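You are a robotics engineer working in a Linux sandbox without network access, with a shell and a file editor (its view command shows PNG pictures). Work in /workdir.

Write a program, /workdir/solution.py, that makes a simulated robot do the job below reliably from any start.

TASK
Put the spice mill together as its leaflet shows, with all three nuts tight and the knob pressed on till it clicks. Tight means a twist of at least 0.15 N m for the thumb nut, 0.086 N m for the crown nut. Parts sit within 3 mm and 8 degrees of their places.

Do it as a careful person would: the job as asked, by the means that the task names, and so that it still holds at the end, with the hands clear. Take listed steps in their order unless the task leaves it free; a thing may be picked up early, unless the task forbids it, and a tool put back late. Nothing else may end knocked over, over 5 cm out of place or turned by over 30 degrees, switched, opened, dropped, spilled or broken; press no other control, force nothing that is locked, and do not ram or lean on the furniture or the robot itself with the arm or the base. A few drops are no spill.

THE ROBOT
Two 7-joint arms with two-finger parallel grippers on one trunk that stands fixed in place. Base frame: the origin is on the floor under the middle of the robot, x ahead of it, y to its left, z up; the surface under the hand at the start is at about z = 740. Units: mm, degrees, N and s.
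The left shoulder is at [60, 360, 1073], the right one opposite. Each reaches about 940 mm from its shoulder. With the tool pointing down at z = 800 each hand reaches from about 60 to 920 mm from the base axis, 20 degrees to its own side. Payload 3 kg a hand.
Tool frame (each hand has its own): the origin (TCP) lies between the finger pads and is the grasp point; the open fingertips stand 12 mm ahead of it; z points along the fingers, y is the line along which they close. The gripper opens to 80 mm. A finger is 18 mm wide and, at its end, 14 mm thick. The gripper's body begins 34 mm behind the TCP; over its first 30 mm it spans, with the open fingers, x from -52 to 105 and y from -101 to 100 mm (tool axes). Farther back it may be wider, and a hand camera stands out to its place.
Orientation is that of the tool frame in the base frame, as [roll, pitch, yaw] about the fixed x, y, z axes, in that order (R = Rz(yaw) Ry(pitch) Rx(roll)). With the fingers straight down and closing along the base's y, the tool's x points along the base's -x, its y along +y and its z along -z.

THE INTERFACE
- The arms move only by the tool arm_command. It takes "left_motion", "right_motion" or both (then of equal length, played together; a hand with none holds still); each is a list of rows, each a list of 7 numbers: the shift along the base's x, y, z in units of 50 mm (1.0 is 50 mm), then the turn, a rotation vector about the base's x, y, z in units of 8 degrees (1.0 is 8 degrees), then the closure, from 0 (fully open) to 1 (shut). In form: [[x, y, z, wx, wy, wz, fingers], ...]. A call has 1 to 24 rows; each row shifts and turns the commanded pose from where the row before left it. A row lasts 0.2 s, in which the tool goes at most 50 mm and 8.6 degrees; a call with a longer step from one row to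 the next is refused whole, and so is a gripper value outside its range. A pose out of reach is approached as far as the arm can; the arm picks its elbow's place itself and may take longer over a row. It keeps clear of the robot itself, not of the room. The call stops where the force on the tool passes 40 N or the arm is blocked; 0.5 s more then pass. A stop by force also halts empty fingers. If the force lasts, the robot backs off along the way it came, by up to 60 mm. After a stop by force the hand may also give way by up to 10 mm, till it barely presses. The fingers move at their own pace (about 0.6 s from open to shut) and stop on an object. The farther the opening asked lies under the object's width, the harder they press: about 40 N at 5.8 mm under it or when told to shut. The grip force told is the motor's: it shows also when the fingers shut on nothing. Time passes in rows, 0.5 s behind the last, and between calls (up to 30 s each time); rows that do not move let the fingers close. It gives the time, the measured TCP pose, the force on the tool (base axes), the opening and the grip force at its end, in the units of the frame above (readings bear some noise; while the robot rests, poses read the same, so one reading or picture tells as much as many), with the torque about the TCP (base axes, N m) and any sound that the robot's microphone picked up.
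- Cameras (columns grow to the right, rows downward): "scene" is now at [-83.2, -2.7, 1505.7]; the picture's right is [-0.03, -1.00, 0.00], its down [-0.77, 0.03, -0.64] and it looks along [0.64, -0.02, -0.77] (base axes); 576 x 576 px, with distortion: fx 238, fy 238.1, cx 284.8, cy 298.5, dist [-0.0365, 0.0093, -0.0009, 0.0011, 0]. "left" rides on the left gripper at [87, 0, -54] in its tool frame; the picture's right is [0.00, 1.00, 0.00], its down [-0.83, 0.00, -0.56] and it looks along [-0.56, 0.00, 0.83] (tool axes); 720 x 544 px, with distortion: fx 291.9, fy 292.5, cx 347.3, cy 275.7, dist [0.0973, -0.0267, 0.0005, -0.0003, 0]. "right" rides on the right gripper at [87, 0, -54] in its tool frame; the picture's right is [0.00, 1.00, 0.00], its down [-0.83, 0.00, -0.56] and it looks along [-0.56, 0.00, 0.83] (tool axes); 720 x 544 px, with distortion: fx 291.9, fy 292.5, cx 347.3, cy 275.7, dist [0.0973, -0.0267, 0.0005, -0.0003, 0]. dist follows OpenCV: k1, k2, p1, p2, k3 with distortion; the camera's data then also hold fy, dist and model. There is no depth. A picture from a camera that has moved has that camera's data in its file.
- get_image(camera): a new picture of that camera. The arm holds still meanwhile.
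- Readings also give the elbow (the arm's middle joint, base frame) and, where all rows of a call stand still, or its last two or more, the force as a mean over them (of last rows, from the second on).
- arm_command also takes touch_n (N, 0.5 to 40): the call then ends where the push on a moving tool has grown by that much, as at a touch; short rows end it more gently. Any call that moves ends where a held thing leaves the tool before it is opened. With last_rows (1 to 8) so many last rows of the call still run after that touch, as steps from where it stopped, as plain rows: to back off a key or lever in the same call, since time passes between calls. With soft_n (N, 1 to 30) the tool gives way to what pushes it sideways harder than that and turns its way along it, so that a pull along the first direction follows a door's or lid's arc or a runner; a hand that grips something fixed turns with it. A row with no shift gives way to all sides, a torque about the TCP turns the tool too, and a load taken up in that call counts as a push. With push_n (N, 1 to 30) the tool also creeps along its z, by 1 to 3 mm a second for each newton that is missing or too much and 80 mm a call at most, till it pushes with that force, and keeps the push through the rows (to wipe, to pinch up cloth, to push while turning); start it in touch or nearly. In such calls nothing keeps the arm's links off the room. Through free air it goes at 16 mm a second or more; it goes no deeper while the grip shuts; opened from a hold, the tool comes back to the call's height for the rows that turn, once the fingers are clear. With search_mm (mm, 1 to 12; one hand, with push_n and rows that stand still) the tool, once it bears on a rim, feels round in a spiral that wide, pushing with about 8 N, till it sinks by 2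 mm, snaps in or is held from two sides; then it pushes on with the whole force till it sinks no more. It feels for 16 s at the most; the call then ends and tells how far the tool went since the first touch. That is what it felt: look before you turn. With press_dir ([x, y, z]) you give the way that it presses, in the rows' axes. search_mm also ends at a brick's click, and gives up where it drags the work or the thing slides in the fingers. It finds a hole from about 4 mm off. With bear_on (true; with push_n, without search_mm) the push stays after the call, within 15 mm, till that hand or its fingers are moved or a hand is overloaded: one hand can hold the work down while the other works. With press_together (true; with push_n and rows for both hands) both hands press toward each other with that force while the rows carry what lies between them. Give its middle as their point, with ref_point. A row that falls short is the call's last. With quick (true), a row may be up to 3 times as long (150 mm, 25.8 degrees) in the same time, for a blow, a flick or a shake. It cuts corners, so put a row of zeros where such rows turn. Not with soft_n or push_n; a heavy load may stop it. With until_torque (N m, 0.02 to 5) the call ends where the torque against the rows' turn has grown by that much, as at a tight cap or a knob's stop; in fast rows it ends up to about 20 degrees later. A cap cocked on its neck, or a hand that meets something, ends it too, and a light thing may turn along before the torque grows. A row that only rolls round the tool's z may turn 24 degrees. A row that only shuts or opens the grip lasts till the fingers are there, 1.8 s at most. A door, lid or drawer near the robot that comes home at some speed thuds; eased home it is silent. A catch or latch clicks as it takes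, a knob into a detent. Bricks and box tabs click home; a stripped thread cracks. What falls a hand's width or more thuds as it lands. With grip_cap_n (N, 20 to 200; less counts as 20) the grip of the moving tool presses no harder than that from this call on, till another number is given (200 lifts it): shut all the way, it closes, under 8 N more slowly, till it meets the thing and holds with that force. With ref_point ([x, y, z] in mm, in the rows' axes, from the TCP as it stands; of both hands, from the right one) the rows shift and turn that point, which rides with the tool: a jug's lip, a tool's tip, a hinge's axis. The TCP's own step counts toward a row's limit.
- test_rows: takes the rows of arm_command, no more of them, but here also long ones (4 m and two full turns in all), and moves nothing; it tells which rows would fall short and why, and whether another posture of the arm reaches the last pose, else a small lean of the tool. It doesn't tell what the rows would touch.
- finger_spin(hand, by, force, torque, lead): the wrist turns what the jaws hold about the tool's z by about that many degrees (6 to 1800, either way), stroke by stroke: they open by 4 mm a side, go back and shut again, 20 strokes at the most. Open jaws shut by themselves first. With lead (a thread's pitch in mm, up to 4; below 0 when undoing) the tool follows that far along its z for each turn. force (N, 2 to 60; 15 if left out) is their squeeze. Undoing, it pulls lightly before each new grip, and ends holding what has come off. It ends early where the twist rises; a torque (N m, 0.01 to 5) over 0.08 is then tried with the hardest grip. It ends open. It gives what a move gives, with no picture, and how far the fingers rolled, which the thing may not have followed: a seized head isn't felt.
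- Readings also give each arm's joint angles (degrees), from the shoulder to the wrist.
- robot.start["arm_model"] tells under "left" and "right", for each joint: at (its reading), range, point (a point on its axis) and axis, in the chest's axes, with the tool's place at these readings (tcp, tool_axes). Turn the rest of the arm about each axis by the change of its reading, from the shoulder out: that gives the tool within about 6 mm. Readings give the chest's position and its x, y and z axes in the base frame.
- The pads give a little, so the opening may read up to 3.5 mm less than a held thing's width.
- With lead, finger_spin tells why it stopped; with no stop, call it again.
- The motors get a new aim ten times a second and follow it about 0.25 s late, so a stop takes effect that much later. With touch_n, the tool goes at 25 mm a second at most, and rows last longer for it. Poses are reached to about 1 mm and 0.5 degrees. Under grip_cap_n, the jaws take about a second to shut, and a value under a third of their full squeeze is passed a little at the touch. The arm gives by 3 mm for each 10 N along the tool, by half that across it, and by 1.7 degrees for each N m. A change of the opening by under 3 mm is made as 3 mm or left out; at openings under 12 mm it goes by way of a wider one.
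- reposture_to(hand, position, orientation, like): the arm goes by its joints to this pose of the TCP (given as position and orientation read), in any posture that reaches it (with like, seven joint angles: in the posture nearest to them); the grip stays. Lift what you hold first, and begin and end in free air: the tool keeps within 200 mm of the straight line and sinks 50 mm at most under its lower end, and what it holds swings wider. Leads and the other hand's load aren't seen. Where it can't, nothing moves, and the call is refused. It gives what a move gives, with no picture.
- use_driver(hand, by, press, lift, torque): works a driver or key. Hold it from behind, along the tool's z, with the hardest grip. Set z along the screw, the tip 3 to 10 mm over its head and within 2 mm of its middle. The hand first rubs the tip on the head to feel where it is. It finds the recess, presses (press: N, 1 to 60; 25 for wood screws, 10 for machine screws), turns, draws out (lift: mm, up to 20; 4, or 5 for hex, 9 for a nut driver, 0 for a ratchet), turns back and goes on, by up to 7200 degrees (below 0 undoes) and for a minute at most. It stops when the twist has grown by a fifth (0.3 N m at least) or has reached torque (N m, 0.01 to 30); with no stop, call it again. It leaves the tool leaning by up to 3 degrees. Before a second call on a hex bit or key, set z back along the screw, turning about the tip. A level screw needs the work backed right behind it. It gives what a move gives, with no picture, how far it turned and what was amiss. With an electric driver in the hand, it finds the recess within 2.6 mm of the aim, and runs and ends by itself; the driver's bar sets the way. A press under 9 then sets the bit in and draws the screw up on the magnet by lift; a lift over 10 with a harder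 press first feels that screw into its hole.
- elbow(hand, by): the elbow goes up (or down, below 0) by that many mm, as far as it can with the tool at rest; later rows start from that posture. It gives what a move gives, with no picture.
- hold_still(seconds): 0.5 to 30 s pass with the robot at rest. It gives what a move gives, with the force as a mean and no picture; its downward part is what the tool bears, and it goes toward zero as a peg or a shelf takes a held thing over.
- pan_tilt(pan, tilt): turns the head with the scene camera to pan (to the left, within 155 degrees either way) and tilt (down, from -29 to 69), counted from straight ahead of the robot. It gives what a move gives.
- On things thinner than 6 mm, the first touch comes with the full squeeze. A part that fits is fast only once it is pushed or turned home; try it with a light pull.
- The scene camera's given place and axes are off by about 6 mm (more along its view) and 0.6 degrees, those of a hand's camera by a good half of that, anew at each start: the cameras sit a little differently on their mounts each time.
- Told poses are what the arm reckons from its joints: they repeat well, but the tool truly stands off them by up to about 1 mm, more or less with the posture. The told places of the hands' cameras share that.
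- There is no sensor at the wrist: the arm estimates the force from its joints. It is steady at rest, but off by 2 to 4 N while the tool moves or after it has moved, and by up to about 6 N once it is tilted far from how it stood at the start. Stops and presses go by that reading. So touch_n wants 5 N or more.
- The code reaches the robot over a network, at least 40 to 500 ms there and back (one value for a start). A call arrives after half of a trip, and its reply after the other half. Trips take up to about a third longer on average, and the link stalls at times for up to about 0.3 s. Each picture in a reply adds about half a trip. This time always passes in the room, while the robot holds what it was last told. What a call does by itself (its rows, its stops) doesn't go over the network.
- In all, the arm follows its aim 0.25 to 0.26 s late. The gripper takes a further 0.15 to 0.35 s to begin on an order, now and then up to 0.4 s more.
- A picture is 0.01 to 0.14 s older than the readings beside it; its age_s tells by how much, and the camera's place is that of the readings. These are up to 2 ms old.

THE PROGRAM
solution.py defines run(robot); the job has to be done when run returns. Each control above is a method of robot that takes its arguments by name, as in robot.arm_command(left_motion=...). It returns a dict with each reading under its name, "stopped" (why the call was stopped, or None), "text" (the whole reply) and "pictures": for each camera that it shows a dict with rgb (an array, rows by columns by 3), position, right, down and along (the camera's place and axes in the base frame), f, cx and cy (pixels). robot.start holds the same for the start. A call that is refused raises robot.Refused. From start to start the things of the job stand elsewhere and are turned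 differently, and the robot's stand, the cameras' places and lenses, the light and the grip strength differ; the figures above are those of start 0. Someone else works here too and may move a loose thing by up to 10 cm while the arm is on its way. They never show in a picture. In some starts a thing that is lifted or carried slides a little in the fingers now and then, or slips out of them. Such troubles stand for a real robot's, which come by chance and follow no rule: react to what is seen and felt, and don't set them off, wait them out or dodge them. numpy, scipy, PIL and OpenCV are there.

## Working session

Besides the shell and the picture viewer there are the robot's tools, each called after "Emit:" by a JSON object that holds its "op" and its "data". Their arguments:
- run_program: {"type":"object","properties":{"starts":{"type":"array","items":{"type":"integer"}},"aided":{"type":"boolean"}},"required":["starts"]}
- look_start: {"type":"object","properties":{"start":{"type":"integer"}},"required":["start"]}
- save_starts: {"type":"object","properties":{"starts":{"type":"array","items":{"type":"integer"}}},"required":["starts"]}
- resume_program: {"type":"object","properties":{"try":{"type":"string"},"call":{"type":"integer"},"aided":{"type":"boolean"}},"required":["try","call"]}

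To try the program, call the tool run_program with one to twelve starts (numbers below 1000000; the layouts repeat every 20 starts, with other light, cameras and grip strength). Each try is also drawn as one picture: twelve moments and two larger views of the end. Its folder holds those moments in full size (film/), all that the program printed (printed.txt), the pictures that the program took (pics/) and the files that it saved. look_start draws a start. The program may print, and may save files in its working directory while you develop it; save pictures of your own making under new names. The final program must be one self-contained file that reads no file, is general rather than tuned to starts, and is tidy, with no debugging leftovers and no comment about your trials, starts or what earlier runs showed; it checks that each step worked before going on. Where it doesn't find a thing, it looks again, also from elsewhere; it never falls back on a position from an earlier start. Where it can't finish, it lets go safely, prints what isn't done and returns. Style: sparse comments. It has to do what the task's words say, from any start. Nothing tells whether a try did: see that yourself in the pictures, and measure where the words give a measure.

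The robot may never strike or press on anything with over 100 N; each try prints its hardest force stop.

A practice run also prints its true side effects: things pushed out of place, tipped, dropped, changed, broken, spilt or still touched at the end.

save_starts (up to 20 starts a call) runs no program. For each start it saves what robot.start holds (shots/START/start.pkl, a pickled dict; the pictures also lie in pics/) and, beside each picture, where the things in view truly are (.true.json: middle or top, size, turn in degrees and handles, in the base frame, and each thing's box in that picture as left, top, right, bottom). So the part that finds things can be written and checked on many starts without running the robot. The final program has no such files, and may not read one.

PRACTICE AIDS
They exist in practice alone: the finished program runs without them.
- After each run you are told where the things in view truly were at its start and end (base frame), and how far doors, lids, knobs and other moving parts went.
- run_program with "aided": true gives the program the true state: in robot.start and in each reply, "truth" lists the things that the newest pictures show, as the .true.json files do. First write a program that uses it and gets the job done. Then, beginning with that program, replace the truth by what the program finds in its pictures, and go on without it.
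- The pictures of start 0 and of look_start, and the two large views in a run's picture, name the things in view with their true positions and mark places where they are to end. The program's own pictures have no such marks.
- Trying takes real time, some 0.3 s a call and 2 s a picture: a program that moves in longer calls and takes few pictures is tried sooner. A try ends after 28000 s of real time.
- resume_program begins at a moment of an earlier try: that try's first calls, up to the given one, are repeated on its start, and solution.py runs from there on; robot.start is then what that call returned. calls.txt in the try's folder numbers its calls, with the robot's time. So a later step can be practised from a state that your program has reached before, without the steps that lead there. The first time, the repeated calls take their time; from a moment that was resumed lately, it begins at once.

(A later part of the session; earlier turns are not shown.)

```bash
cd /workdir; cat src/d_bench.py src/e_chart.py
```

```text
# ---------------------------------------------------------------- the table and what stands on it

class Thing:
    def __init__(self, name, pose, shape=None):
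        self.name, self.pose, self.shape = name, pose, shape or SHAPES[name]
        self.seat = None
        self.caught = False

    @property
    def middle(self):
        return apply(self.pose, self.shape.middle)

    @property
    def top(self):
        return self.shape.span(self.pose)[1] - TABLE

    def found_at(self, pose):
        """Takes over a measured pose; the height of a thing at rest is known better than it shows."""
        rise = pose[2, 3] - self.pose[2, 3]
        self.pose = pose if self.caught or abs(rise) > 3.5 else raised(pose, -rise)


class Bench:
    """Knows where things are and moves the arms among them."""

    CRUISE = TIP + 16

    def __init__(self, robot):
        self.robot = robot
        self.arms = [Arm(robot, 'left'), Arm(robot, 'right')]
        self.arms[0].other, self.arms[1].other = self.arms[::-1]
        self.things, self.fixtures = [], []
        self.targets, self.slides = {}, collections.Counter()

    def named(self, name):
        return [t for t in self.things if t.name == name]

    def loose(self, name):
        things = [t for t in self.named(name) if t.seat is None]
        if not things:
            raise Failed('the %s is not to be seen' % name)
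        return things[0]

    def fitted(self, name):
        return next((t for t in self.named(name) if t.seat is not None), None)

    @property
    def box(self):
        return self.loose('box')

    @property
    def mill(self):
        return [self.box] + [t for t in self.things if t.seat is not None]

    @property
    def movable(self):
        return [t for t in self.things if t.seat is None and t.name not in ('box', 'block', 'spindle')]

    def forget(self, thing):
        self.things = [t for t in self.things if t is not thing]

    def set_box(self, pose):
        self.box.pose = pose
        for thing in self.mill[1:]:
            thing.pose = pose @ thing.seat

    def obstacles(self, skip=()):
        held = [arm.load for arm in self.arms]
        return [t for t in self.things + self.fixtures if t not in skip and t not in held]

    def room(self, shape, pose, skip=()):
        return min([FAR] + [gap(shape, pose, t.shape, t.pose) for t in self.obstacles(skip)
                            if apart(pose, t.pose) < norm(shape.high - shape.low) + t.shape.radius + 2 * FAR])

    def clearance(self, arm, tool, opening, skip=()):
        """The distance of hand and wrist from everything else; only the fingers may come near the table."""
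        hand, wrist = hand_shape(round(opening)), arm.wrist(tool)
        bulk = apply(tool, hand.skin[hand.skin[:, 2] < -30])
        return min(bulk[:, 2].min() - TABLE + 2, wrist[2] - 65 - TABLE,
                   self.room(hand, tool, skip), self.room(WRIST, frame(wrist), skip))

    def lowest(self, arm, tool):
        points = [apply(tool, hand_shape(round(arm.opening)).skin)]
        if arm.load:
            points.append(apply(tool @ arm.hold, arm.load.shape.skin))
        return np.vstack(points)[:, 2].min() - TABLE

    def passable(self, arm, poses, margin):
        return all((arm.reaches(p, -4) or apart(p, arm.aim) < 45) and self.clearance(arm, p, arm.opening) > margin
                   and (not arm.load or self.room(arm.load.shape, p @ arm.hold) > margin) for p in poses)

    def route(self, arm, goal):
        """Corner poses of a free way to goal: up, across and down."""
        start = arm.aim
        floor = max(start[2, 3], goal[2, 3])
        if apart(start, goal) > 70:
            floor = max([floor] + [p[2, 3] + self.CRUISE - self.lowest(arm, p) for p in (start, goal)])
        for margin, back, lift in itertools.product((15, 6), (0, 60, 140), (0, 30, 70, 120)):
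            ends = [raised(p, floor + lift - p[2, 3]) for p in (start, goal)]
            inner = [frame(back * heading(bearing(arm.shoulder - spot(p)))) @ p for p in ends] if back else []
            corners = [ends[0], *inner, ends[1]]
            if self.passable(arm, [p for a, b in zip(corners, corners[1:]) for p in arm.way(a, b, 30)][:-1], margin):
                return corners + [goal]
        raise Failed('there is no free way for the %s hand' % arm.side)

    def travel(self, arm, goal, opening=None, alone=True):
        if alone:
            self.park(arm.other)
        if opening is not None:
            arm.opening = opening
        arm.square_elbow()
        if arm.move(*self.route(arm, goal)):
            return
        if not arm.stopped:
            self.trace(arm, 'REPOSTURE %s' % arm.reading[arm.side + '_joint angles'])
            arm.move(raised(arm.aim, max(arm.rest[2, 3] - arm.aim[2, 3], 0)))
            if self.lowest(arm, arm.aim) > self.CRUISE:
                arm.reposture(arm.rest)
        if arm.stopped or not arm.move(*self.route(arm, goal)):
            raise Failed('the %s hand was stopped on its way (%s)' % (arm.side, arm.stopped or 'out of reach'))

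    def rise(self, arm):
        """Lifts the hand clear of everything."""
        height = self.CRUISE + 10 - self.lowest(arm, arm.aim)
        if height > 0:
            arm.slide([0, 0, height], step=25)

    def park(self, arm):
        if not arm.parked:
            self.travel(arm, arm.rest, alone=False)
            arm.parked = True

    def hide(self, views, target, skip=()):
        """Tells the views what may stand between them and the target."""
        for view in views:
            view.hiders = [(t.shape, t.pose) for t in self.things
                           if t is not target and t not in skip and t not in [a.load for a in self.arms]]
            if view.arm.load and view.arm.load is not target:
                view.hiders.append((view.arm.load.shape, view.tool @ view.arm.hold))
        return views


# ---------------------------------------------------------------- maps of the table

# colours as against the table's, in logarithms: red over blue, green over both, brightness
TINTS = {
    'box': (-0.21, -0.045, -0.2), 'drawer': (0.3, 0.19, -0.25), 'block': (0, 0.06, 0.22), 'knob': (0.02, 0.06, 0.22),
    'cone': (-0.55, -0.01, -0.1), 'ring': (-0.53, -0.01, 0.25), 'crown nut': (-0.52, -0.01, 0.25), 'spindle': (-0.45, 0, 0.1),
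    'spacer': (0.31, 0.19, -0.14), 'thumb nut': (0.42, 0.27, -0.03), 'collar': (0.34, -0.06, -0.2),
    'washer': (-0.48, 0.02, 0.6), 'hopper': (-0.63, 0.11, -0.45), 'crank': (-0.67, 0.12, -0.23),
}
GLARE = 5.5
MARKS = {'drawer': Shape([Block(-6, 6, -26, -16, 15, 28)])}


def likeness(tint, name):
    return np.exp(-0.5 * np.square((tint - np.float32(TINTS[name])) / np.float32([0.17, 0.05, 0.3])).sum(-1))


def top_face(shape, pose):
    """Points just under the surface that shows from above."""
    skin = apply(pose, shape.skin)
    step = max(1.5, norm(shape.high - shape.low) / 70)
    lines = [np.arange(b, a, -step) for a, b in zip(skin.min(0), skin.max(0))]
    columns = np.stack(np.meshgrid(*lines, indexing='ij'), -1).reshape(-1, len(lines[2]), 3)
    inside = shape.distance(apply(inverse(pose), columns)) < -1.2
    points = columns[np.arange(len(columns)), inside.argmax(1)][inside.any(1)]
    return points[np.random.default_rng(0).permutation(len(points))[:40]]


class Chart:
    """Maps of a part of the table from above, merged from several views."""

    STEP = 2.0
    TURNS = 12
    BORDER = 64

    def __init__(self, views, low=(260, -600), high=(1060, 600)):
        self.views, self.low = views, np.array(low, float)
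        lines = [np.arange(a, b, self.STEP) for a, b in zip(low, high)]
        self.grid = np.stack(np.meshgrid(*lines, [TABLE], indexing='ij'), -1)[:, :, 0].astype(np.float32)
        self.masks = [view.mask() for view in views]
        self.levels = {}

    def layers(self, height):
        """Each view's image of the level plane at this height, and how well it shows each cell."""
        coarse = cv2.resize(self.grid, None, fx=0.25, fy=0.25, interpolation=cv2.INTER_AREA) + height * UP
        size = self.grid.shape[1::-1]
        for view, mask in zip(self.views, self.masks):
            pixels = cv2.resize(view.pixels(coarse).astype(np.float32), size)
            rays = spot(view.pose) - coarse
            steep = cv2.resize((rays[..., 2] / np.linalg.norm(rays, axis=2)).astype(np.float32) ** 4, size)
            yield (view, cv2.remap(view.image, pixels, None, cv2.INTER_LINEAR) / GAIN,
                   steep * cv2.remap(mask, pixels, None, cv2.INTER_NEAREST))

    def level(self, height):
        """The tint of each cell and, for each direction of the normal, how clearly an edge runs through it."""
        if height not in self.levels:
            if len(self.levels) > 8:
                del self.levels[max(self.levels)]
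            edges, tints = np.zeros((self.TURNS, *self.grid.shape[:2]), np.float32), np.zeros_like(self.grid)
            weights, shares = np.full((2, *self.grid.shape[:2]), 1e-6, np.float32)
            for view, image, weight in self.layers(height):
                x, y, w, h = cv2.boundingRect((weight > 0).astype(np.uint8))
                if min(w, h) < 3:
                    continue
                part = np.s_[y:y + h, x:x + w]
                yy, xy, xx = cv2.split(edge_tensor(image[part], 0.6))
                for k in range(self.TURNS // 2):
                    c, s = (float(v) for v in heading(180 * k / self.TURNS)[:2])
                    square = np.clip(xx * c * c + 2 * xy * c * s + yy * s * s, 0, xx + yy)
                    a, b = np.sqrt(square), np.sqrt(xx + yy - square)
                    clear = weight[part] * (a - b) / (np.maximum(a, b) + 2 * view.floor)
                    edges[k][part] += np.maximum(clear, 0)
                    edges[k + self.TURNS // 2][part] += np.maximum(-clear, 0)
                share = weight[part] * np.where(image[part][..., 1] > GLARE, np.float32(0.1), 1)
                tints[part] += share[..., None] * view.tint(image[part])
                shares[part] += share
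                weights += weight
            edges *= 255 / (weights + 0.05)
            border = [(self.BORDER, self.BORDER)] * 2
            self.levels[height] = (np.pad((tints / shares[..., None]).astype(np.float16), border + [(0, 0)]),
                                   np.pad(edges.astype(np.uint8), [(0, 0)] + border))
        return self.levels[height]

    def search(self, name, rest, count=4):
        """The best matches, as (score, pose), of a thing in this resting pose, turned about the vertical."""
        shape = SHAPES[name]
        eye = apply(inverse(rest), 2000 * UP)
        edges = shape.contour(rest, 2000 * UP)
        rays = (eye - edges[:, :3]) / 2000
        shown = shape.distance(edges[:, None, :3] + MARCH[:, None] * rays[:, None]).min(1) > -0.45
        edges = edges[shown & (abs(edges[:, 3:] @ rest[2, :3]) < 0.8)]
        points, tangents, face = apply(rest, edges[:, :3]), edges[:, 3:] @ rest[:3, :3].T, top_face(MARKS.get(name, shape), rest)
        normals = np.degrees(np.arctan2(tangents[:, 1], tangents[:, 0])) + 90
        edge_maps = [self.level(3 * round(z / 3))[1] for z in points[:, 2]]
        likes = {z: likeness(self.level(z)[0], name) for z in set(6 * np.round(face[:, 2] / 6))}
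        size = np.linalg.norm(points[:, :2], axis=1).max()
        rows, columns = self.grid.shape[:2]

        def mean(maps, samples, yaw):
            total = np.zeros((rows, columns), np.float32)
            for values, (i, j) in zip(maps, np.round(apply(turn(z=yaw), samples)[:, :2] / self.STEP).astype(int) + self.BORDER):
                cv2.accumulate(values[i:i + rows, j:j + columns], total)
            return total / len(samples)

        best, yaws = np.zeros((2, rows, columns), np.float32)
        period = shape.period if abs(rest[2, 2]) > 0.95 else 360
        for yaw in np.arange(0, max(period, 1), np.clip(260 / size, 2.5, 12)):
            turns = np.round((normals + yaw) * self.TURNS / 180).astype(int) % self.TURNS
            score = mean([m[k] for m, k in zip(edge_maps, turns)], points, yaw) / 255
            score *= np.sqrt(0.03 + mean([likes[6 * round(z / 6)] for z in face[:, 2]], face, yaw))
            yaws[score > best] = yaw
            best = np.maximum(best, score)
        matches = []
        for _ in range(count):
            i, j = np.unravel_index(best.argmax(), best.shape)
            matches.append((float(best[i, j]), standing(*self.grid[i, j, :2], yaws[i, j]) @ rest))
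            cv2.circle(best, (int(j), int(i)), int(max(size / 2, 14) / self.STEP), 0, -1)
        return matches


class Terrain:
    """Whatever else stands on the table, as a field of distances: a leaflet leans back, all else is taken as low."""

    STEP = 4.0

    def __init__(self, chart, things):
        odd, pale = np.full((2, *chart.grid.shape[:2]), np.nan, np.float32)
        for view, image, weight in chart.layers(0):
            tint = np.where(weight[..., None] > 0.03, view.tint(image), np.nan)
            odd = np.fmin(odd, np.linalg.norm(np.minimum(tint, [9, 9, 0.3]) / [0.25, 0.05, 0.35], axis=2))
            paper = ((tint[..., 0] < -0.3) & (tint[..., 2] > -0.15)).astype(np.uint8)
            pale = np.fmin(pale, np.where(weight > 0.03, cv2.morphologyEx(paper, cv2.MORPH_CLOSE, np.ones((3, 45))), np.nan))
        clutter = cv2.morphologyEx((odd > 1.6).astype(np.uint8), cv2.MORPH_OPEN, np.ones((3, 3)))
        for thing in things:
            hull = cv2.convexHull(((apply(thing.pose, thing.shape.skin)[:, 1::-1] - chart.low[::-1]) / chart.STEP).astype(np.int32))
            cv2.fillConvexPoly(clutter, hull, 0)
            cv2.polylines(clutter, [hull], True, 0, int(min(18 + thing.shape.height / 2, 40)))
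        heights = 30.0 * cv2.dilate(clutter, np.ones((3, 3)))
        sheet = cv2.morphologyEx((pale > 0).astype(np.uint8), cv2.MORPH_OPEN, np.ones((3, 40)))
        rows = np.flatnonzero((sheet * (abs(chart.grid[..., 1]) < 330)).sum(1) * chart.STEP > 130)
        if len(rows):
            columns = np.flatnonzero(sheet[rows[0]:rows[0] + 20].any(0))
            heights[rows[0] - 2:, max(columns[0] - 5, 0):columns[-1] + 6] = np.minimum(
                8 + 2 * chart.STEP * np.arange(len(heights) - rows[0] + 2), 275)[:, None]
        self.heights = heights[::2, ::2]
        self.field = self.distances()
        self.low = np.array([*chart.low, 0.0])
        self.high = self.low + self.STEP * (np.array(self.field.shape) - 1)
        self.skin, self.radius, self.height, self.middle = np.zeros((0, 3)), np.inf, 0.0, self.low

    def distances(self):
        flat = [self.STEP * np.minimum(cv2.distanceTransform((self.heights <= z).astype(np.uint8), cv2.DIST_L2, 5), 60)
                for z in np.arange(0, 320, self.STEP)]
        return np.dstack([np.min([np.hypot(flat[k - j], self.STEP * j) for j in range(min(k, 8) + 1)], axis=0).astype(np.uint8)
                          for k in range(len(flat))])

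    def distance(self, points):
        cells = np.round((np.clip(points, self.low, self.high) - self.low) / self.STEP).astype(int)
        return self.field[tuple(np.moveaxis(cells, -1, 0))] - 2.0
```

```bash
cd /workdir; cat src/f_survey.py src/h_box.py
```

```text
# ---------------------------------------------------------------- finding things

# the easily mistaken ones come last, when the others' places are taken
PARTS = ('hopper', 'crank', 'ring', 'collar', 'block', 'spindle', 'drawer', 'washer', 'cone',
         'thumb nut', 'thumb nut', 'spacer', 'crown nut', 'knob')
LABEL = np.array([(x, -70.2, z) for x in range(-20, 21, 4) for z in range(55, 64, 2)])
STATIONS = ((520, 330, -24), (720, 330, -12), (720, 90, -12), (520, 90, -24))
DETOURS = ((0, 0, 0), (-50, 40, 20), (-20, -50, -20))

# the tilts at which a round part rests when it has fallen over, and where along its axis it is then gripped
FALLEN = {'knob': ((90,), 27), 'spindle': ((92.6,), 70), 'spacer': ((90,), 14), 'cone': ((103.6, 180), 13),
          'thumb nut': ((90, 180), 13.5), 'crown nut': ((90,), 13.5)}


def tilts(name):
    return (0, *FALLEN[name][0]) if name in FALLEN else (0,)


def rested(shape, pose):
    """The shape, turned as in this pose, set on the level zero with its middle over the origin."""
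    pose = frame(rotation=pose[:3, :3])
    return shift(*-apply(pose, shape.middle)[:2], -shape.span(pose)[0]) @ pose


class Survey(Bench):
    surveys = 0
    calibrated = False

    def survey(self):
        """Looks over the whole table and finds everything anew; from other places again while a part is missing."""
        for _ in DETOURS:
            views = self.overview()
            self.spot_box(views)
            views += self.box_views()
            if not self.calibrated:
                self.calibrate(views)
            elif len(self.mill) == 1:
                self.set_box(refine(self.hide(views[-8:], self.box), self.box.shape, self.box.pose, UPRIGHT, reaches=(10, 5, 3, 2))[0])
                self.face_box(views)
            self.find_box(views[-8:], 10)
            self.spot_parts(views)
            if all(len(self.named(name)) >= PARTS.count(name) for name in PARTS):
                return

    def overview(self):
        dx, dy, yaw = DETOURS[self.surveys % len(DETOURS)]
        self.surveys += 1
        views = []
        for arm in sorted(self.arms, key=lambda arm: arm.parked):
            for x, y, pitch in STATIONS:
                self.travel(arm, tool_at([x + dx, arm.sign * (y + dy), TABLE + 260], arm.sign * yaw, pitch), OPEN)
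                views.append(arm.view())
        return views

    def box_views(self):
        views = []
        for arm in sorted(self.arms, key=lambda arm: arm.parked):
            ahead = bearing(spot(self.box.pose) - arm.shoulder)
            for back, side, height, yaw, pitch in ((110, 90, 190, 0, 0), (60, -90, 215, 0, -25), (20, 0, 200, 60, 0), (20, 0, 200, -60, 0)):
                place = spot(self.box.pose) + side * heading(ahead + 90) + height * UP
                poses = (tool_at(place - k * heading(ahead), ahead + yaw, pitch) for k in range(back, 400, 20))
                for pose in itertools.islice(filter(arm.reaches, poses), 1):
                    self.travel(arm, pose)
                    views.append(arm.view())
        return views

    def spot_box(self, views):
        def fit(pose):
            self.set_box(pose)
            return refine(self.hide(views, self.box), self.box.shape, pose, UPRIGHT, reaches=(4, 3, 2, 2))

        scores, poses = zip(*Chart(views).search('box', np.eye(4), 3))
        if self.calibrated:
            known = self.box.pose
            poses = [known] + [rolled(pose, 90 * round(wrap(yaw_of(known) - yaw_of(pose)) / 90)) for pose in poses]
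            self.set_box(max(map(fit, poses), key=lambda match: match[1])[0])
        elif scores[0] > 0.2:
            self.things = [Thing('box', poses[0])]
        else:
            raise Failed('the box is not to be seen')

    def calibrate(self, views):
        """Finds, on the box, how each hand's camera truly sits."""
        for _ in range(2):
            for arm in self.arms:
                own = [view for view in views if view.arm is arm]
                pose, support = refine(own[-4:], self.box.shape, self.box.pose, UPRIGHT, reaches=(14, 10, 7, 5, 3, 2, 1.5, 1.5), mount=True)
                if support < 0.4:
                    raise Failed('the box does not show clearly')
                arm.mount = inverse(own[-1].told) @ own[-1].pose
                for view in own:
                    view.pose = view.told @ arm.mount
            self.set_box(pose)
            self.face_box(views)
        self.calibrated = True

    def face_box(self, views):
        """Tells the box's front by its studs and notches and by the yellow label over the drawer."""
        def merit(pose):
            seen = [(view, view.sees(apply(pose, LABEL), (self.box.shape, pose))) for view in views]
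            tints = [np.quantile(view.tint(view.sample(view.pixels(apply(pose, LABEL[shown]))))[:, 1], 0.8)
                     for view, shown in seen if shown.mean() > 0.6]
            return rate(views, self.box.shape, pose, [np.eye(4)], 1.0)[0] + (np.median(tints) if tints else 0.06)

        self.set_box(max((self.box.pose @ turn(z=yaw) for yaw in (0, 90, 180, 270)), key=merit))

    def find_box(self, views, reach=6):
        self.hide(views, self.box)
        pose, support = refine(views, self.box.shape, self.box.pose, UPRIGHT, reaches=(reach, 4, 3, 2, 1.5, 1.5))
        self.note('box', self.box, views, pose, support)
        if support < 0.45:
            raise Failed('the box is not where it was')
        self.set_box(pose)

    def measure(self, views, thing, reach=6.0):
        """Fits the thing near its known pose. Returns the pose and its support."""
        self.hide(views, thing)
        arc = 24 if lies(thing.pose) or thing.name == 'ring' else 8 if thing.shape.period and thing.name != 'spindle' else 0
        pose, _ = sweep(views, thing.shape, thing.pose, reach, reach / 6, range(-arc, arc + 1, 4))
        spread = (2, 2, 3, 6, 6) if thing.caught else UPRIGHT[:5]
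        return refine(views, thing.shape, pose, (*spread, 20 if arc else 0.01), pivot=thing.shape.middle)

    def spot_parts(self, views):
        """Keeps the parts that are where they were and searches for the others."""
        known, self.things, self.fixtures = [t for t in self.things if t not in self.mill], self.mill, []
        for thing in known:
            if not thing.caught and self.examine(thing, views) > 0.6:
                self.things.append(thing)
        chart = Chart(self.hide(views, None))
        for name in PARTS:
            if len(self.named(name)) < PARTS.count(name):
                merit, support, thing = self.best_match(name, self.on_table(name, chart), views)
                if support < 0.7 and name in self.targets:
                    others = (self.best_match(name, self.on_lid(name, views), views),
                              self.best_match(name, self.over_seat(name, views), views, True))
                    merit, support, thing = max((merit, support, thing), *others, key=lambda match: match[0])
                if support > 0.42:
                    self.admit(thing)
        self.fixtures = [Thing('clutter', standing(0, 0), Terrain(chart, self.things))]

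    def on_table(self, name, chart):
        shape, count = SHAPES[name], 4 + 2 * PARTS.count(name)
        matches = [(0.4, block.pose @ shift(z=6)) for block in self.named('block') if name == 'spindle']
        for tilt in tilts(name)[name == 'spindle':]:
            matches += [(score * (0.8 if tilt else 1), pose) for score, pose in chart.search(name, rested(shape, turn(y=tilt)), count)]
        return matches

    def on_lid(self, name, views):
        middle = spot(self.box.pose)[:2]
        chart = Chart(self.hide(views, self.box), middle - 112, middle + 112)
        return [match for tilt in tilts(name)[name == 'spindle':]
                for match in chart.search(name, raised(rested(SHAPES[name], turn(y=tilt)), LID), 3)]

    def over_seat(self, name, views):
        """Matches for a part that has gone onto its shaft, all the way or not."""
        shape, seat = SHAPES[name], self.box.pose @ self.targets[name]
        moves = [turn(z=yaw) @ turn(x=tilt) for yaw in range(0, shape.period or 1, 4) for tilt in ((0, 10, -10) if name == 'ring' else (0,))]
        views = sorted(self.hide(views, None), key=lambda view: norm(spot(view.pose) - spot(seat)))[:6]
        scores = {z: rate(views, shape, raised(seat, z), moves, 1.0) for z in range(0, 22, 2)}
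        return [(score.max() / 2, raised(seat, z) @ moves[score.argmax()]) for z, score in scores.items()]

    def best_match(self, name, matches, views, caught=False):
        """The merit and support of the likeliest match, and the thing there."""
        best = (0.0, 0.0, None)
        for score, pose in sorted(matches, key=lambda match: -match[0]):
            if score > 0.08 and score + 0.85 > best[0]:
                thing = Thing(name, pose)
                thing.caught = caught
                support = self.examine(thing, views)
                if support and score + support > best[0]:
                    best = (score + support, support, thing)
        return best

    def examine(self, thing, views):
        """Fits the thing to the nearest pictures, if its place is free. Returns the support."""
        hosts = self.mill if thing.caught else self.named('block') if thing.name == 'spindle' else []
        if self.room(thing.shape, thing.pose, hosts) < -3 or any(
                norm(thing.middle - other.middle) < 12 for other in self.obstacles(hosts)):
            return 0.0
        views = sorted(self.hide(views, thing), key=lambda view: norm(spot(view.pose) - spot(thing.pose)))
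        shown = (view for view in views if len(view.edges(thing.shape, thing.pose)) > 0.4 * len(thing.shape.edges))
        views = list(itertools.islice(shown, 4))
        if not views:
            return 0.0
        pose, support = self.measure(views, thing, 12 if thing.name == 'drawer' else 4)
        self.note('spotted', thing, views[:1], pose, support)
        thing.found_at(pose)
        return support

    def admit(self, thing):
        self.things.append(thing)
        if thing.caught:
            seat, target = inverse(self.box.pose) @ thing.pose, self.targets[thing.name]
            thing.pose = frame(spot(thing.pose)) @ turn(z=yaw_of(thing.pose))
            askew = wrap(yaw_of(seat) - yaw_of(target), 180) if thing.shape.period == 180 else 0
            if seat[2, 3] - target[2, 3] < 2 and tilt_of(seat) < 5 and abs(askew) < 5 and thing.name not in ('crank', 'knob'):
                thing.seat, thing.pose = target.copy(), self.box.pose @ target


# ---------------------------------------------------------------- room to work

# what the drawer and the hand that holds it sweep in front of the box
CORRIDOR = Shape([Block(-38, 46, -220, -85, 9, 50), Block(-68, 78, -196, -90, 24, 70), Block(-103, 112, -204, -85, 70, 250),
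                  Block(-20, 42, -290, -200, 82, 250)])
FINISHED = Shape([Block(-87, 87, -87, 87, 0, 10), Block(-79, 79, -79, 79, 10, 99), Block(-10, 10, -100, -79, 18, 42),
                  Round(99, 162, 46), Block(0, 85, -14, 14, 128, 156)])


class Placing(Handling):
    def place_box(self):
        """Takes the box to where both hands reach it, its front toward the robot and the drawer's way free."""
        fixed, berths = [t for t in self.things if t not in self.movable], collections.Counter()
        for _ in range(20):
            path, in_path, in_front = self.plan_box(fixed, berths)
            stranded = self.stranded(path[-1])
            reserved = [Thing('box', pose) for pose in path[::3] + path[-1:]] + [Thing('corridor', path[-1], CORRIDOR)]
            first = in_path + [t for t in stranded if berths[t] < 125]
            if not first and len(path) > 1:
                self.move_box(path)
            elif first or in_front:
                for thing in first or in_front:
                    move = self.plan_aside(thing, reserved=reserved)
                    if move:
                        self.carry(thing, move)
                        break
                else:
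                    fixed += first or in_front
                    berths.update({t: 25 if berths[t] else 50 for t in stranded})
            else:
                return
        raise Failed('there is no room for the box')

    def stranded(self, place):
        """The parts that the hand could not get at with the finished mill at this place."""
        self.fixtures.append(Thing('mill', place, FINISHED))
        parts = [t for t in self.movable if apart(place, t.pose) < 240
                 and not any(self.grasps(t, t.pose, pitches, skip=self.movable + [self.box]) for pitches in PITCHES)]
        self.fixtures.pop()
        return parts

    def plan_box(self, fixed, berths):
        """The way of the box that disturbs least: the poses, the parts in its path and before its front."""
        x, y, yaw = *spot(self.box.pose)[:2], yaw_of(self.box.pose)
        arm = min(self.arms, key=lambda arm: norm(spot(self.box.pose) - arm.shoulder))
        xs, ys, yaws = x + np.arange(-260, 101, 10), y + np.arange(-220, 221, 10), yaw + np.arange(0, 360, 7.5)
        start = (26, 22, 0)
        places = np.stack(np.meshgrid(xs, ys, [TABLE], indexing='ij'), -1)[:, :, 0]
        turns = np.array([turn(z=a)[:3, :3] for a in yaws])
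        stretch = {a: np.linalg.norm((places - a.shoulder)[..., :2], axis=2)[..., None] for a in self.arms}
        askew = abs(wrap(yaws + 90))
        excess = np.maximum(np.maximum(*stretch.values()) - 725, 545 - places[..., :1]) / 4
        excess = np.maximum(excess, askew - 12)
        goals = excess <= 0
        goals[start] = excess[start] < 4
        closed = np.broadcast_to((stretch[arm] > max(stretch[arm][start], 760)) | (places[..., :1] < 480), goals.shape).copy()

        rim, lane = rectangle(-85, 85, -85, 85, 4, 20)[:, :3], CORRIDOR.skin[::7]
        ends = [(places[i, j], turns[k]) for i, j, k in zip(*np.nonzero(goals))]
        effort = np.full(goals.shape, np.inf)
        effort[goals] = np.broadcast_to(askew, goals.shape)[goals] / 4 + [norm(place[:2] - (620, 0)) / 25 for place, _ in ends]
        for fixture in self.fixtures:
            room = np.stack([fixture.shape.distance(places[:, :, None] + rim @ r.T - TABLE * UP).min(-1) for r in turns], -1)
            closed |= room < min(10, room[start])
            effort[goals] += [60 * (fixture.shape.distance(place + lane @ r.T - TABLE * UP).min() < 0) for place, r in ends]

        parts = self.things[1:]
        hits, blocks = np.zeros((2, *goals.shape), int)
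        for bit, part in enumerate(parts):
            points = apply(part.pose, part.shape.skin[::1 + len(part.shape.skin) // 150])
            room = np.stack([np.linalg.norm(np.maximum(abs(((points - places[:, :, None]) @ r)[..., :2]) - 85, 0), axis=-1).min(-1)
                             for r in turns], -1)
            hit = room < min(11, room[start] - 0.5)
            block = np.array([CORRIDOR.distance((points - place) @ r).min() < 3 for place, r in ends], bool)
            block &= part.name != 'drawer'
            if part in self.movable:
                effort[goals] += np.clip(50 - room[goals], 0, 30) / 3 + 200 * (room[goals] < berths[part])
            if part in fixed:
                closed |= hit
                effort[goals] += np.where(block, np.inf, 0)
            else:
                hits |= hit.astype(int) << bit
                blocks[goals] |= block.astype(int) << bit

        def toll(bits):
            return sum(25 + part.shape.radius / 2 for bit, part in enumerate(parts) if bits >> bit & 1) if bits else 0

        steps = [(step, norm(step) / 2) for step in itertools.product((-1, 0, 1), repeat=3) if any(step)]
        closed[[0, -1]] = closed[:, [0, -1]] = True
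        queue, before, best = [(0.0, start, 0, start)], {}, (np.inf, None, 0)
        while queue and queue[0][0] < best[0]:
            cost, node, bits, parent = heapq.heappop(queue)
            if node in before:
                continue
            before[node] = parent
            best = min(best, (cost + effort[node] + toll(blocks[node] & ~bits), node, bits), key=lambda end: end[0])
            for (i, j, k), length in steps:
                other = (node[0] + i, node[1] + j, (node[2] + k) % len(yaws))
                if other not in before and not closed[other]:
                    extra = length + 12 * (node == start) + toll(hits[other] & ~bits)
                    heapq.heappush(queue, (cost + extra, other, bits | hits[other], node))
        _, node, bits = best
        if node is None:
            raise Failed('there is no room for the box')
        nodes = [node]
        while nodes[0] != start:
            nodes.insert(0, before[nodes[0]])
        path = [standing(xs[i], ys[j], yaws[k], self.box.pose[2, 3] - TABLE) for i, j, k in nodes]
        return path, *([part for bit, part in enumerate(parts) if mask >> bit & 1] for mask in (bits, blocks[node]))

    def box_grip(self, path):
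        """As much of the path as one grip lasts, the arm and the grip: the fingers spread across the socket's corners."""
        def course(arm, grip):
            return list(itertools.takewhile(lambda pose: arm.reaches(pose @ grip, 4)
                                            and self.clearance(arm, pose @ grip, 20, [self.box]) > 6, path))

        grips = [tool_at([0, 0, 83], 45 + yaw) for yaw in ALONG + ACROSS]
        return max(((course(arm, grip), arm, grip) for arm in self.arms for grip in grips),
                   key=lambda way: 10 * len(way[0]) - max([way[1].strain(pose @ way[2]) for pose in way[0]], default=0))

    def move_box(self, path):
        path, arm, grip = self.box_grip(path)
        if len(path) < 2:
            raise Failed('the box cannot be taken hold of')
        arm.opening = 12
        self.find_box(self.looks(arm, self.box.pose @ grip, (70, 100), (100, 125)))
        tool = self.box.pose @ grip
        arm.move(raised(tool, arm.aim[2, 3] - tool[2, 3]), raised(tool, 10), step=20)
        done = arm.ease(tool, 8) and abs(arm.grip(OPEN) - 18.7) < 2
        if done:
            arm.play([raised(tool, z) for z in range(2, 13, 2)] + [raised(pose @ grip, 12) for pose in path[1:]])
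            done = not arm.stopped and abs(arm.width - 18.7) < 2
            self.trace(arm, 'moved box %d' % len(path))
            self.set_box(standing(*spot(arm.pose)[:2], facing(arm.pose) - facing(grip), self.box.pose[2, 3] - TABLE))
        if done:
            arm.move(raised(self.box.pose @ grip, 1.5), step=2)
        arm.grip(12)
        arm.slide([0, 0, 40], step=15)
        if not done:
            raise Failed('the box did not come along')
        views = []
        for side in (-40, 40):
            self.travel(arm, tool_at(spot(self.box.pose) + [-130, side, 180], -side / 2), 40)
            views.append(arm.view())
        self.find_box(views, 10)
        self.face_box(views)
```

```bash
cd /workdir; cat src/g_hands.py
```

```text
# ---------------------------------------------------------------- picking and putting down

ALL_ROUND = tuple(range(0, 360, 15))
ALONG, ACROSS = (0, 180), (90, 270)
PITCHES = ((0,), (15, -15), (24, -30, -42), (-47,))
SLANTS = (30, 24, -47)
PECKS = [frame(radius * heading(first + angle)) for radius, first in ((1.3, 0), (2.5, 30)) for angle in (0, 180, 60, 240, 120, 300)]

# parts that have to be turned right for the last of their way down: its length, and the step in which turns are tried
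KEYED = {'hopper': (22, 1.2), 'crank': (10, 5)}

# a standing part's grips: x, y and the fingertips' height in its frame, its width there, the hand's yaws;
# the first is the one that it is fitted with
GRIPS = {
    'drawer': [((0, 15, 15), 58, ACROSS), ((0, 50, 22), 58, ACROSS), ((0, 85, 22), 58, ACROSS),
               ((0, -2, 29), 12, ALONG), ((0, 98, 20), 4, ALONG)],
    'spindle': [((0, 0, 63), 9, ALL_ROUND)],
    'cone': [((0, 0, 2), 29.5, ALL_ROUND)],
    'ring': [((0, 0, 8.5), 44.6, [way + off for way in ALONG for off in range(-40, 41, 10)]),
             ((32.5, 0, 2), 7, ALONG), ((-32.5, 0, 2), 7, ALONG)],
    'spacer': [((0, 0, 8), 15.5, ALL_ROUND)],
    'hopper': [((0, 0, 32.5), 21, ALONG), ((0, 0, 37), 21, ALL_ROUND)],
    'thumb nut': [((0, 0, 6.5), 24, ALL_ROUND)],
    'washer': [((0, 0, 1.2), 22, ALL_ROUND)],
    'collar': [((0, 0, 1.5), 37.6, ALL_ROUND)],
    'crank': [((18, 0, 1.5), 18, ALONG), ((36, 0, 1.5), 18, ALONG), ((55, 0, 1.5), 18, ALONG), ((CRANK_THROW, 0, 9), 6, ACROSS)],
    'crown nut': [((0, 0, 3), 22.8, ALL_ROUND)],
    'knob': [((0, 0, 17), 26, ALL_ROUND)],
}


def grasp_at(anchor, yaw, pitch):
    """The tool pose whose pads are centred over the anchor and reach down to it."""
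    sine, cosine = np.sin(np.radians(pitch)), np.cos(np.radians(pitch))
    return anchor @ tool_at(-3.5 * sine * heading(yaw) + (12 * cosine + 8.5 * abs(sine)) * UP, yaw, pitch)


def grips_of(thing, pose):
    """The thing's grips at this pose: anchor, width and yaws."""
    shape, grips = thing.shape, GRIPS[thing.name]
    if not fallen(pose):
        return [(pose @ shift(*point), span, yaws) for point, span, yaws in grips]
    ways = [(FALLEN[thing.name][1], grips[0][1], ALONG if lies(pose) else ALL_ROUND)]
    if lies(pose) and shape.height < 60:
        ways.append((shape.middle[2], shape.height, ACROSS))
    floor, points = shape.span(pose)[0], apply(pose, [(0, 0, station) for station, _, _ in ways])
    return [(shift(x, y, max(z - 7, floor + 1.5)) @ turn(z=bearing(pose[:3, 2])), span, yaws)
            for (x, y, z), (_, span, yaws) in zip(points, ways)]


Grasp = collections.namedtuple('Grasp', 'arm hold span opening merit')

# a grasp, how the thing is to rest, and the pose near to that in which it is let go
Move = collections.namedtuple('Move', 'grasp rest release')


class Handling(Survey):
    def grasps(self, thing, pose, pitches=(0,), any_grip=True, skip=()):
        """The free grasps of the thing at this pose, best first."""
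        grips, found, skip = grips_of(thing, pose), [], [thing, *skip]
        for rank, (anchor, span, yaws) in enumerate(grips if any_grip else grips[:1]):
            for arm, yaw, pitch in itertools.product(self.arms, yaws, pitches):
                tool = grasp_at(anchor, yaw, pitch)
                if not arm.reaches(tool, 8 if pitch > -45 else 1):
                    continue
                for opening in (min(span + 20, OPEN), span + 9):
                    room = self.clearance(arm, tool, opening, skip)
                    if room > 1:
                        room = min(room, *(self.clearance(arm, raised(tool, z), opening, skip) for z in (25, 55)))
                    if room > 6 or room < -6:
                        break
                if room > (1 if pose[2, 3] > TABLE + 50 else 2.5):
                    merit = min(room, 14) - rank - abs(pitch) / 6 - arm.strain(tool)
                    found.append(Grasp(arm, inverse(tool) @ pose, span, opening, merit))
        return sorted(found, key=lambda grasp: -grasp.merit)

    def vantage(self, arm, tool, heights, rolls=(0,)):
        """The first free pose above the tool pose from which its place can be seen."""
        for back, height, roll in itertools.product((0, 35, 70), heights, rolls):
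            pose = frame(back * heading(bearing(arm.shoulder - spot(tool)))) @ rolled(raised(tool, height), roll)
            if arm.reaches(pose, 4) and self.passable(arm, [pose], 10):
                return pose
        raise Failed('there is no place to look from')

    def looks(self, arm, tool, heights, side_heights=None):
        """A picture of the tool pose's place from straight above it and, with side_heights, one from another side first."""
        side = 1 if wrap(yaw_of(arm.aim) - yaw_of(tool)) > 0 else -1
        views = []
        for choice, rolls in ((side_heights, (70 * side, -70 * side, 45 * side, -45 * side, 0)), (heights, (0,))):
            if choice:
                self.travel(arm, self.vantage(arm, tool, choice, rolls))
                views.append(arm.view())
        return views

    def see_load(self, arm, view):
        """The held thing's pose in the tool frame, as it shows."""
        view.hiders = []
        pivot = spot(inverse(arm.hold) @ shift(z=3.5))
        pose, support = refine([view], arm.load.shape, view.tool @ arm.hold, (3, 0.3, 3, 0.3, 4, 0.3),
                               view.tool[:3, :3], pivot, (12, 8, 5, 3, 2, 1.5, 1.5))
        self.note('held', arm.load, [view], pose, support, view.tool @ arm.hold)
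        return inverse(view.tool) @ pose

    def has_slid(self, arm, view):
        """Whether the held thing shows elsewhere in the fingers than when it was taken; its hold then follows."""
        arm.check_grip()
        hold = self.see_load(arm, view)
        now, *earlier = (view.pixels(apply(view.tool @ h, arm.load.shape.edges[:, :3])) for h in (hold, arm.hold, arm.sight))
        moved = min(np.linalg.norm(now - pixels, axis=1).mean() for pixels in earlier) * view.scale(spot(view.tool))
        if moved > 1.7:
            self.trace(arm, 'SLID %.1f' % moved)
            arm.hold = arm.sight = hold
        return moved > 1.7

    def pick(self, thing, grasp):
        """Returns the arm that holds the thing, or None if a closer look has called for another grasp."""
        arm = grasp.arm
        arm.opening = grasp.opening
        tool = thing.pose @ inverse(grasp.hold)
        top = max(self.CRUISE - self.lowest(arm, tool), 70)
        views = self.looks(arm, tool, (45, 70, 100, top), (top, top + 30))
        pose, support = self.measure(views, thing)
        self.note('found', thing, views, pose, support)
        if support < 0.4 or refine(views[-1:], thing.shape, pose, (0.5, 0.5, 0.5, 0.01, 0.01, 1), reaches=(1.5,))[1] < 0.3:
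            self.forget(thing)
            raise Failed('the %s is not where it was' % thing.name)
        thing.found_at(frame(spot(pose)) @ turn(z=yaw_of(pose)) if thing.caught else pose)
        planned, tool = tool, thing.pose @ inverse(grasp.hold)
        if abs(wrap(facing(tool) - facing(planned))) > 15 or self.clearance(arm, tool, grasp.opening, [thing]) < 0:
            return None
        above = arm.aim[2, 3] - tool[2, 3]
        arm.move(raised(tool, above), raised(tool, min(thing.top + 4 - self.lowest(arm, tool), above)), step=20)
        if not arm.ease(tool, 10):
            self.forget(thing)
            raise Failed('the hand met something at the %s' % thing.name)
        arm.settle(tool)
        if abs(arm.grip(0) - grasp.span + 1) > 3:
            self.forget(thing)
            raise Failed('the %s is not in the fingers' % thing.name)
        arm.load, arm.grasp, arm.origin, arm.hold = thing, grasp, thing.pose, inverse(arm.pose) @ thing.pose
        arm.hold[1, 3] = grasp.hold[1, 3]
        arm.sight = self.see_load(arm, arm.view())
        if not arm.slide([0, 0, 30], step=10):
            raise Failed('the %s could not be lifted' % thing.name)
        return arm

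    def let_go(self, arm):
        thing = arm.load
        thing.pose = arm.pose @ arm.hold
        arm.grip(arm.width + 12)
        arm.load = None
        arm.slide([0, 0, max(thing.top + 12 - self.lowest(arm, arm.aim), 20)], step=15)

    def left_to_go(self, arm, place):
        return float((arm.pose @ arm.hold)[2, 3] - place[2, 3])

    def sink(self, arm, place, entry, beyond=1.0, slack=2.4):
        """Lowers the held thing to a place, from entry mm above it by touch, feeling for the hole wherever it is caught."""
        start = raised(place, entry + 3) @ inverse(arm.hold)
        arm.move(raised(start, arm.aim[2, 3] - start[2, 3]), step=30)
        arm.move(start, step=15)
        arm.check_grip()
        arm.settle(start)
        for _ in range(12):
            left = self.left_to_go(arm, place)
            arm.slide([0, 0, -left - beyond], touch_n=6)
            self.trace(arm, 'sink %.1f' % self.left_to_go(arm, place))
            arm.check_grip()
            if apart(arm.pose @ arm.hold, place) > 6:
                break
            if self.left_to_go(arm, place) < slack:
                return
            if left - self.left_to_go(arm, place) < 1.5 and not self.feel_in(arm, self.left_to_go(arm, place)):
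                break
        raise Failed('the %s does not go down' % arm.load.name)

    def feel_in(self, arm, left):
        """Whether the held thing gets past what it bears on: by a spiral, else lifted and set down a little elsewhere,
        since a loose shaft follows a spiral."""
        centre, axis = arm.pose, frame(spot(arm.pose @ arm.hold))
        length, twist = KEYED.get(arm.load.name, (0, 0))
        trials = [axis @ turn(z=k * twist) @ inverse(axis) for k in (1, -1, 2, -2, 3, -3)] if left < length else PECKS
        for trial in [None] + trials:
            if trial is not None:
                over = raised(trial @ centre, 2.5)
                arm.play([raised(arm.aim, over[2, 3] - arm.aim[2, 3])] * 2 + [over] * 2)
                arm.settle(over, 0.4, 2)
                arm.move(raised(arm.aim, -5.5), step=2)
                self.trace(arm, 'peck %.1f' % (arm.pose[2, 3] - centre[2, 3]))
            if arm.pose[2, 3] > centre[2, 3] - 1.6 and (trial is None or left < length and arm.load.name == 'crank'):
                arm.play([arm.aim] * 3, push_n=6, search_mm=3, press_dir=[0, 0, -1])
                self.trace(arm, 'search %.1f' % (arm.pose[2, 3] - centre[2, 3]))
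            arm.check_grip()
            if arm.pose[2, 3] < centre[2, 3] - 1.6:
                return True
        return False

    def put_down(self, arm, rest, release):
        thing = arm.load
        self.travel(arm, raised(release @ inverse(arm.hold), 45))
        self.has_slid(arm, arm.view())
        if thing.name == 'spindle' and not fallen(rest):
            self.sink(arm, release, 16, 0.0)
        else:
            arm.move(raised(release @ inverse(arm.hold), 14), step=15)
            arm.ease(raised(release @ inverse(arm.hold), -0.5), 7)
        arm.check_grip()
        short = self.left_to_go(arm, release)
        if short > 4 and rest is not arm.origin:
            raise Failed('the %s met something on its way down' % thing.name)
        self.let_go(arm)
        thing.pose, thing.caught = rest, False
        if short > 4:
            self.forget(thing)
            raise Failed('the %s did not come down level' % thing.name)

    def free_spots(self, thing, reserved):
        """Places on the table with room for the thing, the handiest first."""
        spots = np.array([(x, y, TABLE) for x in range(380, 781, 20) for y in range(-400, 281, 20)], float)
        size = max(np.linalg.norm((thing.shape.skin - thing.shape.middle)[:, :2], axis=1).max(), thing.shape.height / 2)
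        spare = np.full(len(spots), 45.0)
        for other in self.obstacles([thing]) + reserved:
            distance = np.min([other.shape.distance(apply(inverse(other.pose), spots + z * UP)) for z in (3, 20)], axis=0)
            spare = np.minimum(spare, distance - size - (30 if other.shape.height > 60 else 0))
        cost = np.linalg.norm(spots - spot(thing.pose), axis=1) / 20 + np.linalg.norm(spots[:, :2] - (470, 0), axis=1) / 10 - spare
        chosen = []
        for index in np.argsort(cost):
            if spare[index] > 14 and all(norm(spots[index] - other) > 55 for other in chosen):
                chosen.append(spots[index])
                yield spots[index, :2]

    def find_move(self, thing, moves, reserved, wanted):
        """One of the moves, carried over to a place on the table that the hand can bring the thing to."""
        for x, y in self.free_spots(thing, reserved) if moves else ():
            options = [(m.grasp, place, place @ m.rest, place @ m.release @ inverse(m.grasp.hold), m.release)
                       for place in (standing(x, y, yaw) for yaw in range(0, 360, 30)) for m in moves]
            options = [option for option in options if option[0].arm.reaches(option[3], 25)]
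            refused = []
            for grasp, place, rest, tool, release in sorted(options, key=lambda o: o[0].arm.strain(o[3]) - o[0].merit)[:40]:
                if any(np.allclose(rest, other) for other in refused) or len(refused) > (6 if thing.shape.period or lies(rest) else 0):
                    continue
                if self.clearance(grasp.arm, tool, grasp.span + 14, [thing]) > 3:
                    if wanted(rest):
                        return Move(grasp, rest, place @ release)
                    refused.append(rest)
        return None

    def tippings(self, thing, pose):
        """The moves that bring a fallen thing nearer to upright, by turning it about the fingers' closing line."""
        moves = []
        for grasp in self.grasps(thing, pose, SLANTS, False)[:12] if fallen(pose) else ():
            axis = np.cross(UP, (pose @ inverse(grasp.hold))[:3, 2])
            axis /= norm(axis)
            tilt = max(t for t in tilts(thing.name) if t < tilt_of(pose) - 45)
            turned = [rested(thing.shape, turn(*axis * (tilt_of(pose) - tilt - short)) @ pose) for short in (0, 6, 12, 17)]
            for release in turned if abs(tilt_of(turned[0]) - tilt) < 5 else ():
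                hand = apply(release @ inverse(grasp.hold), hand_shape(round(grasp.span + 14)).skin)
                if hand[:, 2].min() > -3:
                    moves.append(Move(grasp, turned[0], raised(release, max(2 - hand[:, 2].min(), 0))))
                    break
        return moves

    def plan_aside(self, thing, wanted=None, reserved=()):
        """A move to a free place; a fallen thing is stood up on the way, as far as that can be done from there."""
        def leads_on(pose):
            if fallen(pose) and thing.name != 'spindle':
                return self.tippings(thing, pose)
            return wanted(pose) if wanted else self.grasps(thing, pose, any_grip=False)

        if thing.name == 'spindle' and not fallen(thing.pose):
            return None
        rest, reserved = rested(thing.shape, thing.pose), list(reserved)
        move = thing.name != 'spindle' and self.find_move(thing, self.tippings(thing, thing.pose), reserved, leads_on)
        for pitches in PITCHES:
            move = move or self.find_move(
                thing, [Move(grasp, rest, rest) for grasp in self.grasps(thing, thing.pose, pitches)[:12]], reserved, leads_on)
        return move

    def carry(self, thing, move):
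        self.trace(move.grasp.arm, 'carry %s to %s pitch %.0f tilt %.0f' % (thing.name, spot(move.rest)[:2], lean_of(thing.pose @ inverse(move.grasp.hold)), tilt_of(move.release)))
        if self.pick(thing, move.grasp):
            self.put_down(move.grasp.arm, move.rest, move.release)

    def clear_around(self, thing, reserved):
        """Takes the nearest loose part away from the thing."""
        zone = Thing('zone', standing(*thing.middle[:2]), Shape([Round(0, 50, 115)]))
        for other in sorted(self.movable, key=lambda other: norm(other.middle - thing.middle)):
            if other is not thing and gap(other.shape, other.pose, zone.shape, zone.pose) < 0:
                move = self.plan_aside(other, reserved=[zone, *reserved])
                if move:
                    self.carry(other, move)
                    return True
        return False

    def fetch(self, thing, usable, reserved=()):
        """Picks the thing in a usable grasp, by way of another place if need be."""
        def best(pose):
            if thing.name == 'spindle':
                choices = (SLANTS[:2],) if fallen(pose) else PITCHES
            else:
                choices = () if fallen(pose) else PITCHES[:1]
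            return next((g for pitches in choices for g in self.grasps(thing, pose, pitches, False) if usable(g)), None)

        for _ in range(8):
            grasp = not thing.caught and best(thing.pose)
            if not grasp:
                move = self.plan_aside(thing, best, reserved)
                if move:
                    self.carry(thing, move)
                elif not self.clear_around(thing, reserved):
                    break
            elif self.pick(thing, grasp):
                return grasp.arm
        raise Failed('there is no way to take the %s' % thing.name)
```

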